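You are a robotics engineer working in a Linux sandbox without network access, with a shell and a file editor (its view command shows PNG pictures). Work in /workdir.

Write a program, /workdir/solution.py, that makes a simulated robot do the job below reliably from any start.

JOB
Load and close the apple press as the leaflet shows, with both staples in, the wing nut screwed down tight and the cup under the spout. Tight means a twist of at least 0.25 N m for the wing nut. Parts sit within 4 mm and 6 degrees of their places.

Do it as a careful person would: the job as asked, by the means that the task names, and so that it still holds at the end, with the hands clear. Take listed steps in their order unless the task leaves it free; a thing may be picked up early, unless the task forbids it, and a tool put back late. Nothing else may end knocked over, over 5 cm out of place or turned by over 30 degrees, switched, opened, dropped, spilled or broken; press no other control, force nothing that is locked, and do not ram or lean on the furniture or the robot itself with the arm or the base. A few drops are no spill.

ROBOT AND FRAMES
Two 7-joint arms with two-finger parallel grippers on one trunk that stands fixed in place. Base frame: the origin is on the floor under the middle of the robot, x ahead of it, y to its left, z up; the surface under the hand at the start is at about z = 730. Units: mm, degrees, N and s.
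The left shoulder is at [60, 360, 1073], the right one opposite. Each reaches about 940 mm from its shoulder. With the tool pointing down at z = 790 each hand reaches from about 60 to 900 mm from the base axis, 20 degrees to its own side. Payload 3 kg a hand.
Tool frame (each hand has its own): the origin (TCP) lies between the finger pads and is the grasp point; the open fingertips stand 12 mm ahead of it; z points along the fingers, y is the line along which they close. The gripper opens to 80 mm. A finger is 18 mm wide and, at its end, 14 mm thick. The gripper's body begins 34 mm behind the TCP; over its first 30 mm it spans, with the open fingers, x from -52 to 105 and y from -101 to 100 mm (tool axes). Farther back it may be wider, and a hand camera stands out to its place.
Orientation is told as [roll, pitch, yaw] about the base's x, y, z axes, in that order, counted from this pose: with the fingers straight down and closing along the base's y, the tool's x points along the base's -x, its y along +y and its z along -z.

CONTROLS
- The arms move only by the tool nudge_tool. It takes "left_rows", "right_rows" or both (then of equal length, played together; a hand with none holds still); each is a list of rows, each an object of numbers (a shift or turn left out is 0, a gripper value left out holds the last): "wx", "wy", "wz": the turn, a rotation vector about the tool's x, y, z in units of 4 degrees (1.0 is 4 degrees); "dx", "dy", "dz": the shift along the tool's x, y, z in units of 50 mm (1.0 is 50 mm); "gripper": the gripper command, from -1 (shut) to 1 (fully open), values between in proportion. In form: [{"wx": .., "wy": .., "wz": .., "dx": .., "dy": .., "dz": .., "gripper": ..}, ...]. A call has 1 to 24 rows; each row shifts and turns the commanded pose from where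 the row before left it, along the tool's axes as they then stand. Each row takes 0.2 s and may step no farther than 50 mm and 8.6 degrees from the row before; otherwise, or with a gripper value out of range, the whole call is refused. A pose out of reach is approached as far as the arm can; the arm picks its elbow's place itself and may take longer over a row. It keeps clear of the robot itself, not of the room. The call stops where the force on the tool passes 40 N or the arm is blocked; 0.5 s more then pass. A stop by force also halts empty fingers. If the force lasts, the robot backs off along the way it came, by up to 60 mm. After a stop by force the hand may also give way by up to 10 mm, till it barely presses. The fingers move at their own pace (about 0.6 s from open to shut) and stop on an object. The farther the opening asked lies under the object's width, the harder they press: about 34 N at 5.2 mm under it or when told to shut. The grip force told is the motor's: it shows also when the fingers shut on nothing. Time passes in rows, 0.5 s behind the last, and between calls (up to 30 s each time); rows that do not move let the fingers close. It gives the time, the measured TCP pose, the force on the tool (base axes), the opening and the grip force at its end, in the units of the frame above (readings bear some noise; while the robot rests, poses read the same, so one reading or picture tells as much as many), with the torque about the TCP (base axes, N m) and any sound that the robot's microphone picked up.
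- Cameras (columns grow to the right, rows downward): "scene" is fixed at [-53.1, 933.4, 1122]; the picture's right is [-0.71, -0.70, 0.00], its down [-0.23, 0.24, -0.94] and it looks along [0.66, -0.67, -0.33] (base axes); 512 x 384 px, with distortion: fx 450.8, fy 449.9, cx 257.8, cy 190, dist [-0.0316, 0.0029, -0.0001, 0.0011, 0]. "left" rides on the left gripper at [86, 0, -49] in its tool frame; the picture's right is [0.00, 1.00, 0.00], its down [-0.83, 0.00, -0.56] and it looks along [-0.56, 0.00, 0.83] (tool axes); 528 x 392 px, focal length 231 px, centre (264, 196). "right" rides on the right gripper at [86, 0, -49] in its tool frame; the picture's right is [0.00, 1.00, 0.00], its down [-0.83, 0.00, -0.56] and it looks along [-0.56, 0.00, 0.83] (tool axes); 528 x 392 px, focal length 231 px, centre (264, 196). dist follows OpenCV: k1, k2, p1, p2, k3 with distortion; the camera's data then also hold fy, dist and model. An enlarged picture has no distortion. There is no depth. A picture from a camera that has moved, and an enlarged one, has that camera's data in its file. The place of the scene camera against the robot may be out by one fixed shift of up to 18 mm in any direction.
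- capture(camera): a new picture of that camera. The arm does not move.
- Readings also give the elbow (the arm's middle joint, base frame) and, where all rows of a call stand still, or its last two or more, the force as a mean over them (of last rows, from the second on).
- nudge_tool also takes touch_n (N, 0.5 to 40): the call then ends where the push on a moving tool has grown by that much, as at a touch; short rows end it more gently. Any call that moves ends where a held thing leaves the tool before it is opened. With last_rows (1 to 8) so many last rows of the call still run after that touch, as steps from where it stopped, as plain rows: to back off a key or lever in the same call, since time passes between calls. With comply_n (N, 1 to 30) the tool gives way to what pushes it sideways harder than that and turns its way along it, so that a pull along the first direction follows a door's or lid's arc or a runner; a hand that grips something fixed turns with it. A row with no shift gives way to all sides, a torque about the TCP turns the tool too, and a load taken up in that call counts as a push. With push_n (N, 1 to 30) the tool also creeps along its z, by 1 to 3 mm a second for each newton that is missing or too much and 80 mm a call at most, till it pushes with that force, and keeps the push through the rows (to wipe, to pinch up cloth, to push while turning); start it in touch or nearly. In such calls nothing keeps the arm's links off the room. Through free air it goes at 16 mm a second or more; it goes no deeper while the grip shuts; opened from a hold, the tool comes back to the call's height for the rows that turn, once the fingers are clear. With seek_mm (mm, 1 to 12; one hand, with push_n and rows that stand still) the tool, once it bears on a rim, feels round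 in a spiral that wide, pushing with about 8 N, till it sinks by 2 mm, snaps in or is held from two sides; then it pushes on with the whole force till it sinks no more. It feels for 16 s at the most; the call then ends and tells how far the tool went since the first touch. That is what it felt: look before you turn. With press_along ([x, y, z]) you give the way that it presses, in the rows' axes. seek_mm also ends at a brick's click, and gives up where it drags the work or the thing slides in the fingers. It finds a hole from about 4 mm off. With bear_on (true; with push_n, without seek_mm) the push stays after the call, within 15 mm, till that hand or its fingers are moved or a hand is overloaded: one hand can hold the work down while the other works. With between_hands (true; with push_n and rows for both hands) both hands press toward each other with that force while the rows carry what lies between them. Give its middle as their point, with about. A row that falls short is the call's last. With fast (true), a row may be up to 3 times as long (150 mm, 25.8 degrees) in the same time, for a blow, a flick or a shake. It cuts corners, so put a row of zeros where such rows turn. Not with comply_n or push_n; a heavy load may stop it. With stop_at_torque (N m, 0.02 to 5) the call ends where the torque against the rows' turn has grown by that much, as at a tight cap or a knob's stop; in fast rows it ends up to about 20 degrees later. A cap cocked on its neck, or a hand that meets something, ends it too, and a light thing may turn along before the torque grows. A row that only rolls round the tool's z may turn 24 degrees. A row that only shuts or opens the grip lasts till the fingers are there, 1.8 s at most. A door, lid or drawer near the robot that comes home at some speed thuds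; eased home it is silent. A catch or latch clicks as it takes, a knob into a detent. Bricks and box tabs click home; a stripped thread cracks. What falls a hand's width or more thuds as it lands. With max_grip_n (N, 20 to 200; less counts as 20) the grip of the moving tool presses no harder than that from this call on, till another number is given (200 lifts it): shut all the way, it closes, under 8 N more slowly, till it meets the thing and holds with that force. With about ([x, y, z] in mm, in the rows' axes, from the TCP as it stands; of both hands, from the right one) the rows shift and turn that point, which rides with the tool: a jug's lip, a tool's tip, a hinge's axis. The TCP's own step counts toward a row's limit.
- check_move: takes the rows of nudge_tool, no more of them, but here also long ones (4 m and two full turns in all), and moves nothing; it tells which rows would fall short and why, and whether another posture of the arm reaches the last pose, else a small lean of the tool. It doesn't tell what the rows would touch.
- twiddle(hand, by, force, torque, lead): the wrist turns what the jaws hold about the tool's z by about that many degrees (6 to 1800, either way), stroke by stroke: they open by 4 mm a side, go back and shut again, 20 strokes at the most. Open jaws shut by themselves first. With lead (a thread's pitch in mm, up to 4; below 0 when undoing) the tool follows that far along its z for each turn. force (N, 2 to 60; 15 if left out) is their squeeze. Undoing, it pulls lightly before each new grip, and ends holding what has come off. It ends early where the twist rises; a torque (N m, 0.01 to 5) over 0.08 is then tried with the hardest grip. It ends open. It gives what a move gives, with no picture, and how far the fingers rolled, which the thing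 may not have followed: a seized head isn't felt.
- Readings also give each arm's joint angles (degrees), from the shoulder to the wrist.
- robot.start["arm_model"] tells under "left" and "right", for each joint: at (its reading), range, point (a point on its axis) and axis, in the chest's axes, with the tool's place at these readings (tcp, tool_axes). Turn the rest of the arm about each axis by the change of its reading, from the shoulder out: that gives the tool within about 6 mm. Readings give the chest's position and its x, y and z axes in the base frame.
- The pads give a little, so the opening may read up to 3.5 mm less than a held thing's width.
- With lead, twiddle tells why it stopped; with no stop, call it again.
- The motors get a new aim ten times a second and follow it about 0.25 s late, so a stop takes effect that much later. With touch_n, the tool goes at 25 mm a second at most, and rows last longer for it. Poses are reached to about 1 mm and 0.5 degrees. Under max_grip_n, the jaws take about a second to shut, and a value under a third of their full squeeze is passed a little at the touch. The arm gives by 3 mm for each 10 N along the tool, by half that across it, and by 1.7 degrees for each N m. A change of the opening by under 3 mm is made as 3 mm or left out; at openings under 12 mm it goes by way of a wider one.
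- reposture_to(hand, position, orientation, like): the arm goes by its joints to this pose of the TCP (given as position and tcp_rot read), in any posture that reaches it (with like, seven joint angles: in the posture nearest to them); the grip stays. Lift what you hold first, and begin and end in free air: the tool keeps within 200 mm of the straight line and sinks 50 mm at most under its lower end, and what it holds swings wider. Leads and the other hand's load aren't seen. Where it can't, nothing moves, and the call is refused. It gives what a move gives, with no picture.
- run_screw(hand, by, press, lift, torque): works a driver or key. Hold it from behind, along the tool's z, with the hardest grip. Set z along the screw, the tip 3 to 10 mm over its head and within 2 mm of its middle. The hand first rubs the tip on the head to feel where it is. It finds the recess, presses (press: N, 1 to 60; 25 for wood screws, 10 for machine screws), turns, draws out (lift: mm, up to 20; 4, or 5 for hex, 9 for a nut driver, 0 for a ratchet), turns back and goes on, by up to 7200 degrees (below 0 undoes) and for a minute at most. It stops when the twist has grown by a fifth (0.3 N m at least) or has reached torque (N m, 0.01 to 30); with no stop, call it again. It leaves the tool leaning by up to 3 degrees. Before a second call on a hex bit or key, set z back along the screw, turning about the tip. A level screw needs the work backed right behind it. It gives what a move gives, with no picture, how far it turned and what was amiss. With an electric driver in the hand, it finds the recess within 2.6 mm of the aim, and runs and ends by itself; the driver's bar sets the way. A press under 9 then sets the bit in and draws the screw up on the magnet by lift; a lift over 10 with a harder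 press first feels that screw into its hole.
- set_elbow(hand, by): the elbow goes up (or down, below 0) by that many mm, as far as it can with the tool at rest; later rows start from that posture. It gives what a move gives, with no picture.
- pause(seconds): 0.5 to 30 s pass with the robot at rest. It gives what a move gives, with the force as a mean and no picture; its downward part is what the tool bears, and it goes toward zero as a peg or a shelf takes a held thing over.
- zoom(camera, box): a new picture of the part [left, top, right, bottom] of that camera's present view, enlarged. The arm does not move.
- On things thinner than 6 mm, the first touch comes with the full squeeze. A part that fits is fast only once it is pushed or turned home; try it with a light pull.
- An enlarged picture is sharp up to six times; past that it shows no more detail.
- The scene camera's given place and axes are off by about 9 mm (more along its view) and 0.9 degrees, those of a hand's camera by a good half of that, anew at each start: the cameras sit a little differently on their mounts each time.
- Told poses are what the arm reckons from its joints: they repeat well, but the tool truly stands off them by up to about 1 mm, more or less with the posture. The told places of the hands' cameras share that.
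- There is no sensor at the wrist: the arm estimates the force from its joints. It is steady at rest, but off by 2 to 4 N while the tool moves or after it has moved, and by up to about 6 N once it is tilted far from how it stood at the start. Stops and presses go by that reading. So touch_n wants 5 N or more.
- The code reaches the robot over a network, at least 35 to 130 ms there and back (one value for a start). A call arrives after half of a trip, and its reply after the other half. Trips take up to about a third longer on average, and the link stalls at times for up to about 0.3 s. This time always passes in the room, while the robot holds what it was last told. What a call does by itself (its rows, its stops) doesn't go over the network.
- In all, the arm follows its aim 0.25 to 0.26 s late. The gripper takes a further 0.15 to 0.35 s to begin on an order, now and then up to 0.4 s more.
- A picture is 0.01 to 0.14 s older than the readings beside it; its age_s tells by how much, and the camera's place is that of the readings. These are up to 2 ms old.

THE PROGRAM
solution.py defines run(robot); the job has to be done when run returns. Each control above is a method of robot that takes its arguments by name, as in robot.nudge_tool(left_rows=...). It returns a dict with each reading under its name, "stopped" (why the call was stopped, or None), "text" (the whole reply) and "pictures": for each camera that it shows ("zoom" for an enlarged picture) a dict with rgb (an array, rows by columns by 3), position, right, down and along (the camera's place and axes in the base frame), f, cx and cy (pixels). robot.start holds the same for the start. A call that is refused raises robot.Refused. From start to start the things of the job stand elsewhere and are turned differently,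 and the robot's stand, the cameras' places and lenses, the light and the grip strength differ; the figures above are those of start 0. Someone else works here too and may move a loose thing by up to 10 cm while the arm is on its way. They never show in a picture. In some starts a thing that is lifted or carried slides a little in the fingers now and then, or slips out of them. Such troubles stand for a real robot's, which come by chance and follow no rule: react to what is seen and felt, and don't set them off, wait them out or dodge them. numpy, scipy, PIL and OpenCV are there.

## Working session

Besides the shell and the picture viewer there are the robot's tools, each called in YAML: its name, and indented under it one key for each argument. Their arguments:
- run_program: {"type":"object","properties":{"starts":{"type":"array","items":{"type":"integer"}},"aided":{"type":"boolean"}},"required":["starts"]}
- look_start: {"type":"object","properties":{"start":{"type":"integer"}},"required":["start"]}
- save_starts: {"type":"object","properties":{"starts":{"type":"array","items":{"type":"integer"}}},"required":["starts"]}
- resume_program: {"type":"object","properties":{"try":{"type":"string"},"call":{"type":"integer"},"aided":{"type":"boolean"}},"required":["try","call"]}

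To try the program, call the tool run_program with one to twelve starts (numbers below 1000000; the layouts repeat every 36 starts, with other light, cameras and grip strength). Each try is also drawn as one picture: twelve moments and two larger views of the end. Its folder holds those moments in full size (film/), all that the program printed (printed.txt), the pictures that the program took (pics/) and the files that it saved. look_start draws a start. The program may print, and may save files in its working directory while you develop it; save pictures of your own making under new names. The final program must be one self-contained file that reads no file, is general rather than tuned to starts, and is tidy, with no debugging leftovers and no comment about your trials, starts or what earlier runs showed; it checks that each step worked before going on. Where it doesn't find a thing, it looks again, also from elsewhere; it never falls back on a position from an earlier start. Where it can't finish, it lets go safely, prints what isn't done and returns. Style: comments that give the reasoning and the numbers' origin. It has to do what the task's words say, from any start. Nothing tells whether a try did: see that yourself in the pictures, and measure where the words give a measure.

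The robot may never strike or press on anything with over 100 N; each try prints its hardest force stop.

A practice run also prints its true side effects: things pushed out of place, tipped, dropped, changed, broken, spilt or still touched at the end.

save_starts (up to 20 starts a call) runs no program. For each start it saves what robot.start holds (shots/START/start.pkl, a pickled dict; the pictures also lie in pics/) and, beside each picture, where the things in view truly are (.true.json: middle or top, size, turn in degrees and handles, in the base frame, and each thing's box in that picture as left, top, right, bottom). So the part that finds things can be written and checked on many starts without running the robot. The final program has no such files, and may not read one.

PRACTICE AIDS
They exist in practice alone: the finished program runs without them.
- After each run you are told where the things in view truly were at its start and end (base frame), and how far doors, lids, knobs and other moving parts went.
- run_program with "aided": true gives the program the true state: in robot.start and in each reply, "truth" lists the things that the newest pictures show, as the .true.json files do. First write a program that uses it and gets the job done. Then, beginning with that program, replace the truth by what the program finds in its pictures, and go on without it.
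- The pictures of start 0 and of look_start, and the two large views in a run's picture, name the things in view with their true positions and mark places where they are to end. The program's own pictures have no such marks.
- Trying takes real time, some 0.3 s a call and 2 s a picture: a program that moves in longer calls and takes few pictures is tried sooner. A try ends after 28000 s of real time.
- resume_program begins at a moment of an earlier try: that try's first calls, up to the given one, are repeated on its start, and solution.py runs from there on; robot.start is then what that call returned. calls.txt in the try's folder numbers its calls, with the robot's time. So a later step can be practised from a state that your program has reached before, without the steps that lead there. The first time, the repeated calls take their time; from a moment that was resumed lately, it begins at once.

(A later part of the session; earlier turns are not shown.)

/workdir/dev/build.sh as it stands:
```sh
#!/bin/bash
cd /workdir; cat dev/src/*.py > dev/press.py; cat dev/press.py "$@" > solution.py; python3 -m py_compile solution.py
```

run_program:
  starts: [108,110,112,113,114,115,117,119,120,122,123,124]
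  aided: true

```text
start 108: the program ran to its end; ended at 81 s after 46 calls; force stops 0; side effects: none; picture: runs/026_start108/film.png
truly, at the start (base frame, mm): press stand middle [591.0, 139.0, 854.0], turned -92.0 degrees; basket half middle [393.0, 391.0, 774.0], turned 170.0 degrees; pomace bag middle [858.0, 457.0, 767.0], turned -70.0 degrees; press board middle [636.0, -147.0, 744.0], turned -75.0 degrees; basket staple middle [658.0, 661.0, 764.0], turned -58.0 degrees; press block middle [526.0, -133.0, 741.0], turned 173.0 degrees; press block middle [413.0, 106.0, 741.0], turned 165.0 degrees; basket half middle [858.0, 221.0, 774.0], turned -102.0 degrees; pomace bag middle [653.0, 436.0, 767.0], turned 105.0 degrees; press board middle [747.0, -122.0, 744.0], turned -90.0 degrees; basket staple middle [605.0, 628.0, 764.0], turned -58.0 degrees; press block middle [350.0, -44.0, 741.0], turned 17.0 degrees; press block middle [597.0, -281.0, 741.0], turned -96.0 degrees; thrust plate middle [504.0, -362.0, 740.0], turned 175.0 degrees; juice cup middle [368.0, 652.0, 752.0], turned -159.0 degrees; wing nut middle [647.0, -375.0, 745.0], turned -33.0 degrees
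truly, at the end (base frame, mm): press stand middle [591.0, 139.0, 854.0], turned -92.0 degrees; basket half middle [393.0, 391.0, 774.0], turned 170.0 degrees; pomace bag middle [858.0, 457.0, 767.0], turned -70.0 degrees; press board middle [636.0, -147.0, 744.0], turned -75.0 degrees; basket staple middle [658.0, 661.0, 764.0], turned -58.0 degrees; press block middle [526.0, -133.0, 741.0], turned 173.0 degrees; press block middle [413.0, 106.0, 741.0], turned 165.0 degrees; basket half middle [858.0, 221.0, 774.0], turned -102.0 degrees; pomace bag middle [653.0, 436.0, 767.0], turned 105.0 degrees; press board middle [747.0, -122.0, 744.0], turned -90.0 degrees; basket staple middle [605.0, 628.0, 764.0], turned -58.0 degrees; press block middle [350.0, -44.0, 741.0], turned 17.0 degrees; press block middle [597.0, -281.0, 741.0], turned -96.0 degrees; thrust plate middle [504.0, -362.0, 740.0], turned 175.0 degrees; juice cup middle [368.0, 652.0, 752.0], turned -159.0 degrees; wing nut middle [647.0, -375.0, 745.0], turned -33.0 degrees
46 missing [] worst [(1.8, 'staple'), (2.1, 'bag')]

start 110: the program ran to its end; ended at 83 s after 46 calls; force stops 0; side effects: none; picture: runs/026_start110/film.png
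truly, at the start (base frame, mm): press stand middle [646.0, 155.0, 854.0], turned 179.0 degrees; basket half middle [436.0, 598.0, 774.0], turned -107.0 degrees; pomace bag middle [787.0, 400.0, 767.0], turned -32.0 degrees; press board middle [631.0, -114.0, 744.0], turned -96.0 degrees; basket staple middle [702.0, 701.0, 764.0], turned -68.0 degrees; press block middle [314.0, 176.0, 741.0], turned -150.0 degrees; press block middle [478.0, -56.0, 741.0], turned -143.0 degrees; basket half middle [601.0, 457.0, 774.0], turned -80.0 degrees; pomace bag middle [896.0, 547.0, 767.0], turned 178.0 degrees; press board middle [752.0, -64.0, 744.0], turned -99.0 degrees; basket staple middle [645.0, 677.0, 764.0], turned -68.0 degrees; press block middle [422.0, 59.0, 741.0], turned 17.0 degrees; press block middle [512.0, -192.0, 741.0], turned 168.0 degrees; thrust plate middle [649.0, -270.0, 740.0], turned -155.0 degrees; juice cup middle [312.0, 286.0, 752.0], turned -169.0 degrees; wing nut middle [765.0, -281.0, 745.0], turned 69.0 degrees
truly, at the end (base frame, mm): press stand middle [646.0, 155.0, 854.0], turned 179.0 degrees; basket half middle [436.0, 598.0, 774.0], turned -107.0 degrees; pomace bag middle [787.0, 400.0, 767.0], turned -32.0 degrees; press board middle [631.0, -114.0, 744.0], turned -96.0 degrees; basket staple middle [702.0, 701.0, 764.0], turned -68.0 degrees; press block middle [314.0, 176.0, 741.0], turned -150.0 degrees; press block middle [478.0, -56.0, 741.0], turned -143.0 degrees; basket half middle [601.0, 457.0, 774.0], turned -80.0 degrees; pomace bag middle [896.0, 547.0, 767.0], turned 178.0 degrees; press board middle [752.0, -64.0, 744.0], turned -99.0 degrees; basket staple middle [645.0, 677.0, 764.0], turned -68.0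 degrees; press block middle [422.0, 59.0, 741.0], turned 17.0 degrees; press block middle [512.0, -192.0, 741.0], turned 168.0 degrees; thrust plate middle [649.0, -270.0, 740.0], turned -155.0 degrees; juice cup middle [312.0, 286.0, 752.0], turned -169.0 degrees; wing nut middle [765.0, -281.0, 745.0], turned 69.0 degrees
46 missing [] worst [(2.1, 'staple'), (2.1, 'staple')]

start 112: the program ran to its end; ended at 79 s after 46 calls; force stops 0; side effects: none; picture: runs/026_start112/film.png
truly, at the start (base frame, mm): press stand middle [578.0, 83.0, 854.0], turned -8.0 degrees; pomace bag middle [847.0, 301.0, 767.0], turned -122.0 degrees; press board middle [627.0, -148.0, 744.0], turned -88.0 degrees; basket staple middle [643.0, 548.0, 764.0], turned -115.0 degrees; press block middle [525.0, -172.0, 741.0], turned 131.0 degrees; press block middle [744.0, -363.0, 741.0], turned 160.0 degrees; basket half middle [693.0, 336.0, 774.0], turned -88.0 degrees; pomace bag middle [884.0, 513.0, 767.0], turned -14.0 degrees; press board middle [720.0, -167.0, 744.0], turned -93.0 degrees; basket staple middle [587.0, 574.0, 764.0], turned -115.0 degrees; press block middle [308.0, -5.0, 741.0], turned 148.0 degrees; press block middle [436.0, -321.0, 741.0], turned -92.0 degrees; thrust plate middle [634.0, -315.0, 740.0], turned -101.0 degrees; juice cup middle [408.0, 527.0, 752.0], turned 153.0 degrees; wing nut middle [619.0, -470.0, 745.0], turned 175.0 degrees; leaflet middle [907.0, -185.0, 863.0], turned -89.0 degrees
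truly, at the end (base frame, mm): press stand middle [578.0, 83.0, 854.0], turned -8.0 degrees; basket half middle [476.0, 340.0, 774.0], turned -44.0 degrees; pomace bag middle [847.0, 301.0, 767.0], turned -122.0 degrees; press board middle [627.0, -148.0, 744.0], turned -88.0 degrees; basket staple middle [643.0, 548.0, 764.0], turned -115.0 degrees; press block middle [525.0, -172.0, 741.0], turned 131.0 degrees; press block middle [744.0, -363.0, 741.0], turned 160.0 degrees; basket half middle [693.0, 336.0, 774.0], turned -88.0 degrees; pomace bag middle [884.0, 513.0, 767.0], turned -14.0 degrees; press board middle [720.0, -167.0, 744.0], turned -93.0 degrees; basket staple middle [587.0, 574.0, 764.0], turned -115.0 degrees; press block middle [308.0, -5.0, 741.0], turned 148.0 degrees; press block middle [436.0, -321.0, 741.0], turned -92.0 degrees; thrust plate middle [634.0, -315.0, 740.0], turned -101.0 degrees; juice cup middle [408.0, 527.0, 752.0], turned 153.0 degrees; wing nut middle [619.0, -470.0, 745.0], turned 175.0 degrees
46 missing [] worst [(1.9, 'block'), (2.5, 'bag')]

start 113: the program ran to its end; ended at 78 s after 45 calls; force stops 0; side effects: none; picture: runs/026_start113/film.png
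truly, at the start (base frame, mm): press stand middle [554.0, 282.0, 854.0], turned -87.0 degrees; basket half middle [339.0, 667.0, 774.0], turned 100.0 degrees; pomace bag middle [838.0, 520.0, 767.0], turned 18.0 degrees; press board middle [642.0, 12.0, 744.0], turned -97.0 degrees; basket staple middle [578.0, 765.0, 764.0], turned -98.0 degrees; press block middle [542.0, 27.0, 741.0], turned -143.0 degrees; press block middle [396.0, -179.0, 741.0], turned 113.0 degrees; basket half middle [641.0, 588.0, 774.0], turned -103.0 degrees; pomace bag middle [826.0, 705.0, 767.0], turned -97.0 degrees; press board middle [755.0, 22.0, 744.0], turned -89.0 degrees; basket staple middle [517.0, 774.0, 764.0], turned -98.0 degrees; press block middle [362.0, 54.0, 741.0], turned 34.0 degrees; press block middle [547.0, -112.0, 741.0], turned -173.0 degrees; thrust plate middle [657.0, -151.0, 740.0], turned -124.0 degrees; juice cup middle [590.0, 860.0, 752.0], turned -90.0 degrees; wing nut middle [804.0, -211.0, 745.0], turned -74.0 degrees
truly, at the end (base frame, mm): press stand middle [554.0, 282.0, 854.0], turned -87.0 degrees; basket half middle [339.0, 667.0, 774.0], turned 100.0 degrees; pomace bag middle [838.0, 520.0, 767.0], turned 18.0 degrees; press board middle [642.0, 12.0, 744.0], turned -97.0 degrees; basket staple middle [578.0, 765.0, 764.0], turned -98.0 degrees; press block middle [542.0, 27.0, 741.0], turned -143.0 degrees; press block middle [396.0, -179.0, 741.0], turned 113.0 degrees; basket half middle [641.0, 588.0, 774.0], turned -103.0 degrees; press board middle [755.0, 22.0, 744.0], turned -89.0 degrees; basket staple middle [517.0, 774.0, 764.0], turned -98.0 degrees; press block middle [547.0, -112.0, 741.0], turned -173.0 degrees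; thrust plate middle [657.0, -151.0, 740.0], turned -124.0 degrees; juice cup middle [590.0, 860.0, 752.0], turned -90.0 degrees
45 missing [] worst [(1.7, 'thrust plate'), (2.0, 'cup')]

start 114: the program ran to its end; ended at 77 s after 46 calls; force stops 0; side effects: none; picture: runs/026_start114/film.png
truly, at the start (base frame, mm): press stand middle [432.0, 158.0, 854.0], turned -175.0 degrees; basket half middle [487.0, 496.0, 774.0], turned 102.0 degrees; pomace bag middle [822.0, 455.0, 767.0], turned -177.0 degrees; press board middle [584.0, -123.0, 744.0], turned -100.0 degrees; basket staple middle [651.0, 650.0, 764.0], turned -90.0 degrees; press block middle [570.0, 1.0, 741.0], turned -99.0 degrees; press block middle [746.0, -84.0, 741.0], turned 63.0 degrees; basket half middle [644.0, 443.0, 774.0], turned -87.0 degrees; pomace bag middle [773.0, 577.0, 767.0], turned -127.0 degrees; press board middle [805.0, 250.0, 744.0], turned 11.0 degrees; basket staple middle [589.0, 650.0, 764.0], turned -90.0 degrees; press block middle [729.0, 96.0, 741.0], turned -23.0 degrees; press block middle [386.0, -70.0, 741.0], turned -99.0 degrees; thrust plate middle [561.0, -319.0, 740.0], turned 93.0 degrees; juice cup middle [395.0, 699.0, 752.0], turned 50.0 degrees; wing nut middle [743.0, -234.0, 745.0], turned -108.0 degrees
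truly, at the end (base frame, mm): press stand middle [432.0, 158.0, 854.0], turned -175.0 degrees; basket half middle [487.0, 496.0, 774.0], turned 102.0 degrees; pomace bag middle [822.0, 455.0, 767.0], turned -177.0 degrees; press board middle [584.0, -123.0, 744.0], turned -100.0 degrees; basket staple middle [651.0, 650.0, 764.0], turned -90.0 degrees; press block middle [570.0, 1.0, 741.0], turned -99.0 degrees; press block middle [746.0, -84.0, 741.0], turned 63.0 degrees; basket half middle [644.0, 443.0, 774.0], turned -87.0 degrees; pomace bag middle [773.0, 577.0, 767.0], turned -127.0 degrees; press board middle [805.0, 250.0, 744.0], turned 11.0 degrees; basket staple middle [589.0, 650.0, 764.0], turned -90.0 degrees; press block middle [729.0, 96.0, 741.0], turned -23.0 degrees; press block middle [386.0, -70.0, 741.0], turned -99.0 degrees; thrust plate middle [561.0, -319.0, 740.0], turned 93.0 degrees; juice cup middle [395.0, 699.0, 752.0], turned 50.0 degrees; wing nut middle [743.0, -234.0, 745.0], turned -108.0 degrees
46 missing [] worst [(1.5, 'basket half'), (1.7, 'bag')]

start 115: the program ran to its end; ended at 80 s after 46 calls; force stops 0; side effects: none; picture: runs/026_start115/film.png
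truly, at the start (base frame, mm): press stand middle [585.0, 135.0, 854.0], turned -90.0 degrees; basket half middle [378.0, 217.0, 774.0], turned -103.0 degrees; pomace bag middle [773.0, 344.0, 767.0], turned 75.0 degrees; press board middle [640.0, -149.0, 744.0], turned -86.0 degrees; basket staple middle [701.0, 645.0, 764.0], turned -69.0 degrees; press block middle [321.0, -80.0, 741.0], turned -110.0 degrees; press block middle [432.0, -206.0, 741.0], turned -90.0 degrees; basket half middle [564.0, 418.0, 774.0], turned -66.0 degrees; pomace bag middle [832.0, 595.0, 767.0], turned -31.0 degrees; press board middle [747.0, -149.0, 744.0], turned -97.0 degrees; press block middle [517.0, -115.0, 741.0], turned 132.0 degrees; press block middle [497.0, -272.0, 741.0], turned 92.0 degrees; thrust plate middle [659.0, -289.0, 740.0], turned -95.0 degrees; juice cup middle [309.0, 528.0, 752.0], turned 26.0 degrees; wing nut middle [766.0, -333.0, 745.0], turned 120.0 degrees
truly, at the end (base frame, mm): press stand middle [585.0, 135.0, 854.0], turned -90.0 degrees; basket half middle [378.0, 217.0, 774.0], turned -103.0 degrees; pomace bag middle [773.0, 344.0, 767.0], turned 75.0 degrees; press board middle [640.0, -149.0, 744.0], turned -86.0 degrees; basket staple middle [701.0, 645.0, 764.0], turned -69.0 degrees; press block middle [321.0, -80.0, 741.0], turned -110.0 degrees; press block middle [432.0, -206.0, 741.0], turned -90.0 degrees; basket half middle [564.0, 418.0, 774.0], turned -66.0 degrees; pomace bag middle [832.0, 595.0, 767.0], turned -31.0 degrees; press board middle [747.0, -149.0, 744.0], turned -97.0 degrees; basket staple middle [643.0, 623.0, 764.0], turned -69.0 degrees; press block middle [517.0, -115.0, 741.0], turned 132.0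 degrees; press block middle [497.0, -272.0, 741.0], turned 92.0 degrees; thrust plate middle [659.0, -289.0, 740.0], turned -95.0 degrees; juice cup middle [309.0, 528.0, 752.0], turned 26.0 degrees; wing nut middle [766.0, -333.0, 745.0], turned 120.0 degrees
46 missing [] worst [(2.6, 'board'), (3.3, 'board')]

start 117: the program ran to its end; ended at 74 s after 45 calls; force stops 0; side effects: none; picture: runs/026_start117/film.png
truly, at the start (base frame, mm): press stand middle [624.0, 239.0, 854.0], turned -88.0 degrees; basket half middle [387.0, 500.0, 774.0], turned -114.0 degrees; pomace bag middle [833.0, 381.0, 767.0], turned 90.0 degrees; press board middle [644.0, -21.0, 744.0], turned -103.0 degrees; basket staple middle [624.0, 743.0, 764.0], turned -79.0 degrees; press block middle [427.0, 142.0, 741.0], turned -81.0 degrees; press block middle [436.0, -87.0, 741.0], turned -89.0 degrees; basket half middle [582.0, 537.0, 774.0], turned -85.0 degrees; pomace bag middle [774.0, 606.0, 767.0], turned 76.0 degrees; press board middle [763.0, -14.0, 744.0], turned -94.0 degrees; basket staple middle [563.0, 730.0, 764.0], turned -79.0 degrees; press block middle [392.0, 21.0, 741.0], turned 70.0 degrees; press block middle [373.0, -178.0, 741.0], turned -27.0 degrees; thrust plate middle [615.0, -262.0, 740.0], turned -94.0 degrees; wing nut middle [758.0, -300.0, 745.0], turned -57.0 degrees; leaflet middle [919.0, -50.0, 863.0], turned -90.0 degrees
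truly, at the end (base frame, mm): press stand middle [624.0, 239.0, 854.0], turned -88.0 degrees; basket half middle [387.0, 500.0, 774.0], turned -114.0 degrees; pomace bag middle [833.0, 381.0, 767.0], turned 90.0 degrees; press board middle [644.0, -21.0, 744.0], turned -103.0 degrees; basket staple middle [624.0, 743.0, 764.0], turned -79.0 degrees; press block middle [427.0, 142.0, 741.0], turned -81.0 degrees; press block middle [436.0, -87.0, 741.0], turned -89.0 degrees; basket half middle [582.0, 537.0, 774.0], turned -85.0 degrees; pomace bag middle [774.0, 606.0, 767.0], turned 76.0 degrees; press board middle [763.0, -14.0, 744.0], turned -94.0 degrees; basket staple middle [563.0, 730.0, 764.0], turned -79.0 degrees; press block middle [392.0, 21.0, 741.0], turned 70.0 degrees; press block middle [373.0, -178.0, 741.0], turned -27.0 degrees; thrust plate middle [615.0, -262.0, 740.0], turned -94.0 degrees; juice cup middle [401.0, 679.0, 752.0], turned -59.0 degrees; wing nut middle [758.0, -300.0, 745.0], turned -57.0 degrees
45 missing [] worst [(2.2, 'bag'), (2.7, 'bag')]

start 119: the program ran to its end; ended at 78 s after 46 calls; force stops 0; side effects: none; picture: runs/026_start119/film.png
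truly, at the start (base frame, mm): press stand middle [585.0, 77.0, 854.0], turned -90.0 degrees; basket half middle [331.0, 348.0, 774.0], turned -73.0 degrees; pomace bag middle [772.0, 131.0, 767.0], turned 97.0 degrees; press board middle [637.0, -200.0, 744.0], turned -82.0 degrees; basket staple middle [614.0, 600.0, 764.0], turned -58.0 degrees; press block middle [515.0, -122.0, 741.0], turned -89.0 degrees; press block middle [442.0, -203.0, 741.0], turned -99.0 degrees; basket half middle [584.0, 374.0, 774.0], turned -98.0 degrees; pomace bag middle [810.0, 457.0, 767.0], turned 97.0 degrees; press board middle [747.0, -172.0, 744.0], turned -90.0 degrees; basket staple middle [561.0, 568.0, 764.0], turned -58.0 degrees; press block middle [371.0, -5.0, 741.0], turned -165.0 degrees; press block middle [443.0, -297.0, 741.0], turned 159.0 degrees; thrust plate middle [642.0, -402.0, 740.0], turned 10.0 degrees; juice cup middle [773.0, 262.0, 752.0], turned 52.0 degrees; wing nut middle [735.0, -351.0, 745.0], turned -92.0 degrees
truly, at the end (base frame, mm): press stand middle [585.0, 77.0, 854.0], turned -90.0 degrees; basket half middle [331.0, 348.0, 774.0], turned -73.0 degrees; pomace bag middle [772.0, 131.0, 767.0], turned 97.0 degrees; press board middle [637.0, -200.0, 744.0], turned -82.0 degrees; basket staple middle [614.0, 600.0, 764.0], turned -58.0 degrees; press block middle [515.0, -122.0, 741.0], turned -89.0 degrees; press block middle [442.0, -203.0, 741.0], turned -99.0 degrees; basket half middle [584.0, 374.0, 774.0], turned -98.0 degrees; pomace bag middle [810.0, 457.0, 767.0], turned 97.0 degrees; press board middle [747.0, -172.0, 744.0], turned -90.0 degrees; basket staple middle [561.0, 568.0, 764.0], turned -58.0 degrees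; press block middle [371.0, -5.0, 741.0], turned -165.0 degrees; press block middle [443.0, -297.0, 741.0], turned 159.0 degrees; thrust plate middle [642.0, -402.0, 740.0], turned 10.0 degrees; juice cup middle [773.0, 262.0, 752.0], turned 52.0 degrees; wing nut middle [735.0, -351.0, 745.0], turned -92.0 degrees
46 missing [] worst [(1.9, 'board'), (2.1, 'wing nut')]

start 120: the program ran to its end; ended at 80 s after 46 calls; force stops 0; side effects: none; picture: runs/026_start120/film.png
truly, at the start (base frame, mm): press stand middle [503.0, 180.0, 854.0], turned -88.0 degrees; basket half middle [407.0, 496.0, 774.0], turned -111.0 degrees; pomace bag middle [797.0, 346.0, 767.0], turned -152.0 degrees; press board middle [569.0, -124.0, 744.0], turned -97.0 degrees; basket staple middle [649.0, 676.0, 764.0], turned -80.0 degrees; press block middle [496.0, -5.0, 741.0], turned -95.0 degrees; press block middle [432.0, -205.0, 741.0], turned -112.0 degrees; basket half middle [618.0, 496.0, 774.0], turned -81.0 degrees; pomace bag middle [791.0, 676.0, 767.0], turned 23.0 degrees; press board middle [692.0, -75.0, 744.0], turned -94.0 degrees; basket staple middle [588.0, 665.0, 764.0], turned -80.0 degrees; press block middle [723.0, 146.0, 741.0], turned -52.0 degrees; press block middle [439.0, -63.0, 741.0], turned -77.0 degrees; thrust plate middle [642.0, -349.0, 740.0], turned -24.0 degrees; juice cup middle [471.0, 744.0, 752.0], turned -107.0 degrees; wing nut middle [780.0, -231.0, 745.0], turned -82.0 degrees
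truly, at the end (base frame, mm): press stand middle [503.0, 180.0, 854.0], turned -88.0 degrees; basket half middle [407.0, 496.0, 774.0], turned -111.0 degrees; pomace bag middle [797.0, 346.0, 767.0], turned -152.0 degrees; press board middle [569.0, -124.0, 744.0], turned -97.0 degrees; basket staple middle [649.0, 676.0, 764.0], turned -80.0 degrees; press block middle [496.0, -5.0, 741.0], turned -95.0 degrees; press block middle [432.0, -205.0, 741.0], turned -112.0 degrees; basket half middle [618.0, 496.0, 774.0], turned -81.0 degrees; pomace bag middle [791.0, 676.0, 767.0], turned 23.0 degrees; press board middle [692.0, -75.0, 744.0], turned -94.0 degrees; basket staple middle [588.0, 665.0, 764.0], turned -80.0 degrees; press block middle [723.0, 146.0, 741.0], turned -52.0 degrees; press block middle [439.0, -63.0, 741.0], turned -77.0 degrees; thrust plate middle [642.0, -349.0, 740.0], turned -24.0 degrees; juice cup middle [471.0, 744.0, 752.0], turned -107.0 degrees; staple holder middle [619.0, 671.0, 747.0], turned -80.0 degrees
46 missing [] worst [(1.4, 'block'), (1.4, 'thrust plate')]

start 122: the program ran to its end; ended at 79 s after 46 calls; force stops 0; side effects: none; picture: runs/026_start122/film.png
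truly, at the start (base frame, mm): press stand middle [614.0, 201.0, 854.0], turned -91.0 degrees; basket half middle [457.0, 495.0, 774.0], turned 56.0 degrees; pomace bag middle [854.0, 316.0, 767.0], turned 138.0 degrees; press board middle [585.0, -82.0, 744.0], turned -123.0 degrees; basket staple middle [665.0, 659.0, 764.0], turned -80.0 degrees; press block middle [523.0, -272.0, 741.0], turned -50.0 degrees; press block middle [393.0, -167.0, 741.0], turned -67.0 degrees; basket half middle [624.0, 488.0, 774.0], turned -94.0 degrees; pomace bag middle [826.0, 575.0, 767.0], turned 154.0 degrees; press board middle [721.0, -53.0, 744.0], turned -98.0 degrees; basket staple middle [604.0, 648.0, 764.0], turned -80.0 degrees; press block middle [441.0, 180.0, 741.0], turned -11.0 degrees; press block middle [318.0, 52.0, 741.0], turned 2.0 degrees; thrust plate middle [655.0, -225.0, 740.0], turned -90.0 degrees; juice cup middle [533.0, 756.0, 752.0], turned -13.0 degrees; wing nut middle [748.0, -266.0, 745.0], turned -79.0 degrees
truly, at the end (base frame, mm): press stand middle [614.0, 201.0, 854.0], turned -91.0 degrees; basket half middle [457.0, 495.0, 774.0], turned 56.0 degrees; pomace bag middle [854.0, 316.0, 767.0], turned 138.0 degrees; press board middle [585.0, -82.0, 744.0], turned -123.0 degrees; basket staple middle [665.0, 659.0, 764.0], turned -80.0 degrees; press block middle [523.0, -272.0, 741.0], turned -50.0 degrees; press block middle [393.0, -167.0, 741.0], turned -67.0 degrees; basket half middle [624.0, 488.0, 774.0], turned -94.0 degrees; pomace bag middle [826.0, 575.0, 767.0], turned 154.0 degrees; press board middle [721.0, -53.0, 744.0], turned -98.0 degrees; basket staple middle [604.0, 648.0, 764.0], turned -80.0 degrees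; press block middle [441.0, 180.0, 741.0], turned -11.0 degrees; press block middle [318.0, 52.0, 741.0], turned 2.0 degrees; thrust plate middle [655.0, -225.0, 740.0], turned -90.0 degrees; juice cup middle [533.0, 756.0, 752.0], turned -13.0 degrees; wing nut middle [748.0, -266.0, 745.0], turned -79.0 degrees
46 missing [] worst [(1.0, 'block'), (1.1, 'block')]

start 123: the program ran to its end; ended at 77 s after 46 calls; force stops 0; side effects: none; picture: runs/026_start123/film.png
truly, at the start (base frame, mm): press stand middle [597.0, 98.0, 854.0], turned -172.0 degrees; basket half middle [577.0, 390.0, 774.0], turned -96.0 degrees; pomace bag middle [879.0, 298.0, 767.0], turned -108.0 degrees; press board middle [692.0, -123.0, 744.0], turned -87.0 degrees; basket staple middle [616.0, 578.0, 764.0], turned -91.0 degrees; press block middle [467.0, -81.0, 741.0], turned -69.0 degrees; press block middle [552.0, -190.0, 741.0], turned -180.0 degrees; basket half middle [684.0, 380.0, 774.0], turned -90.0 degrees; pomace bag middle [820.0, 497.0, 767.0], turned -171.0 degrees; press board middle [791.0, -203.0, 744.0], turned -83.0 degrees; basket staple middle [554.0, 579.0, 764.0], turned -91.0 degrees; press block middle [608.0, -322.0, 741.0], turned -45.0 degrees; press block middle [396.0, -290.0, 741.0], turned -45.0 degrees; thrust plate middle [719.0, -389.0, 740.0], turned 176.0 degrees; juice cup middle [394.0, 386.0, 752.0], turned 19.0 degrees; wing nut middle [805.0, -369.0, 745.0], turned -86.0 degrees
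truly, at the end (base frame, mm): press stand middle [597.0, 98.0, 854.0], turned -172.0 degrees; basket half middle [577.0, 390.0, 774.0], turned -96.0 degrees; pomace bag middle [879.0, 298.0, 767.0], turned -108.0 degrees; basket staple middle [616.0, 578.0, 764.0], turned -91.0 degrees; press block middle [467.0, -81.0, 741.0], turned -69.0 degrees; press block middle [552.0, -190.0, 741.0], turned -180.0 degrees; basket half middle [684.0, 380.0, 774.0], turned -90.0 degrees; pomace bag middle [820.0, 497.0, 767.0], turned -171.0 degrees; press board middle [791.0, -203.0, 744.0], turned -83.0 degrees; basket staple middle [554.0, 579.0, 764.0], turned -91.0 degrees; press block middle [608.0, -322.0, 741.0], turned -45.0 degrees; press block middle [396.0, -290.0, 741.0], turned -45.0 degrees; thrust plate middle [719.0, -389.0, 740.0], turned 176.0 degrees; juice cup middle [394.0, 386.0, 752.0], turned 19.0 degrees; wing nut middle [805.0, -369.0, 745.0], turned -86.0 degrees; staple holder middle [585.0, 579.0, 747.0], turned -91.0 degrees
46 missing [] worst [(1.7, 'thrust plate'), (1.8, 'bag')]

start 124: the program ran to its end; ended at 80 s after 46 calls; force stops 0; side effects: none; picture: runs/026_start124/film.png
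truly, at the start (base frame, mm): press stand middle [493.0, 189.0, 854.0], turned -4.0 degrees; basket half middle [391.0, 553.0, 774.0], turned -61.0 degrees; pomace bag middle [864.0, 296.0, 767.0], turned 133.0 degrees; press board middle [697.0, -42.0, 744.0], turned -90.0 degrees; basket staple middle [639.0, 627.0, 764.0], turned -73.0 degrees; press block middle [571.0, 25.0, 741.0], turned -79.0 degrees; press block middle [491.0, -219.0, 741.0], turned -73.0 degrees; basket half middle [653.0, 444.0, 774.0], turned -98.0 degrees; pomace bag middle [781.0, 676.0, 767.0], turned -95.0 degrees; press board middle [806.0, 10.0, 744.0], turned -80.0 degrees; basket staple middle [580.0, 608.0, 764.0], turned -73.0 degrees; press block middle [570.0, -63.0, 741.0], turned -90.0 degrees; press block middle [465.0, -67.0, 741.0], turned -176.0 degrees; thrust plate middle [647.0, -263.0, 740.0], turned 129.0 degrees; juice cup middle [860.0, 508.0, 752.0], turned -104.0 degrees; wing nut middle [795.0, -236.0, 745.0], turned 99.0 degrees
truly, at the end (base frame, mm): press stand middle [493.0, 189.0, 854.0], turned -4.0 degrees; basket half middle [391.0, 553.0, 774.0], turned -61.0 degrees; pomace bag middle [864.0, 296.0, 767.0], turned 133.0 degrees; press board middle [697.0, -42.0, 744.0], turned -90.0 degrees; basket staple middle [639.0, 627.0, 764.0], turned -73.0 degrees; press block middle [571.0, 25.0, 741.0], turned -79.0 degrees; press block middle [491.0, -219.0, 741.0], turned -73.0 degrees; basket half middle [653.0, 444.0, 774.0], turned -98.0 degrees; pomace bag middle [781.0, 676.0, 767.0], turned -95.0 degrees; press board middle [806.0, 10.0, 744.0], turned -80.0 degrees; basket staple middle [580.0, 608.0, 764.0], turned -73.0 degrees; press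 block middle [570.0, -63.0, 741.0], turned -90.0 degrees; press block middle [465.0, -67.0, 741.0], turned -176.0 degrees; thrust plate middle [647.0, -263.0, 740.0], turned 129.0 degrees; juice cup middle [860.0, 508.0, 752.0], turned -104.0 degrees; wing nut middle [795.0, -236.0, 745.0], turned 99.0 degrees
46 missing [] worst [(2.1, 'thrust plate'), (2.3, 'wing nut')]
```

```bash
cd /workdir && ./dev/build.sh dev/dev.py && wc -l solution.py && python -c "import ast;ast.parse(open('solution.py').read())" && ls runs | tail -5
```

```text
2352 solution.py
026_start119
026_start120
026_start122
026_start123
026_start124
```

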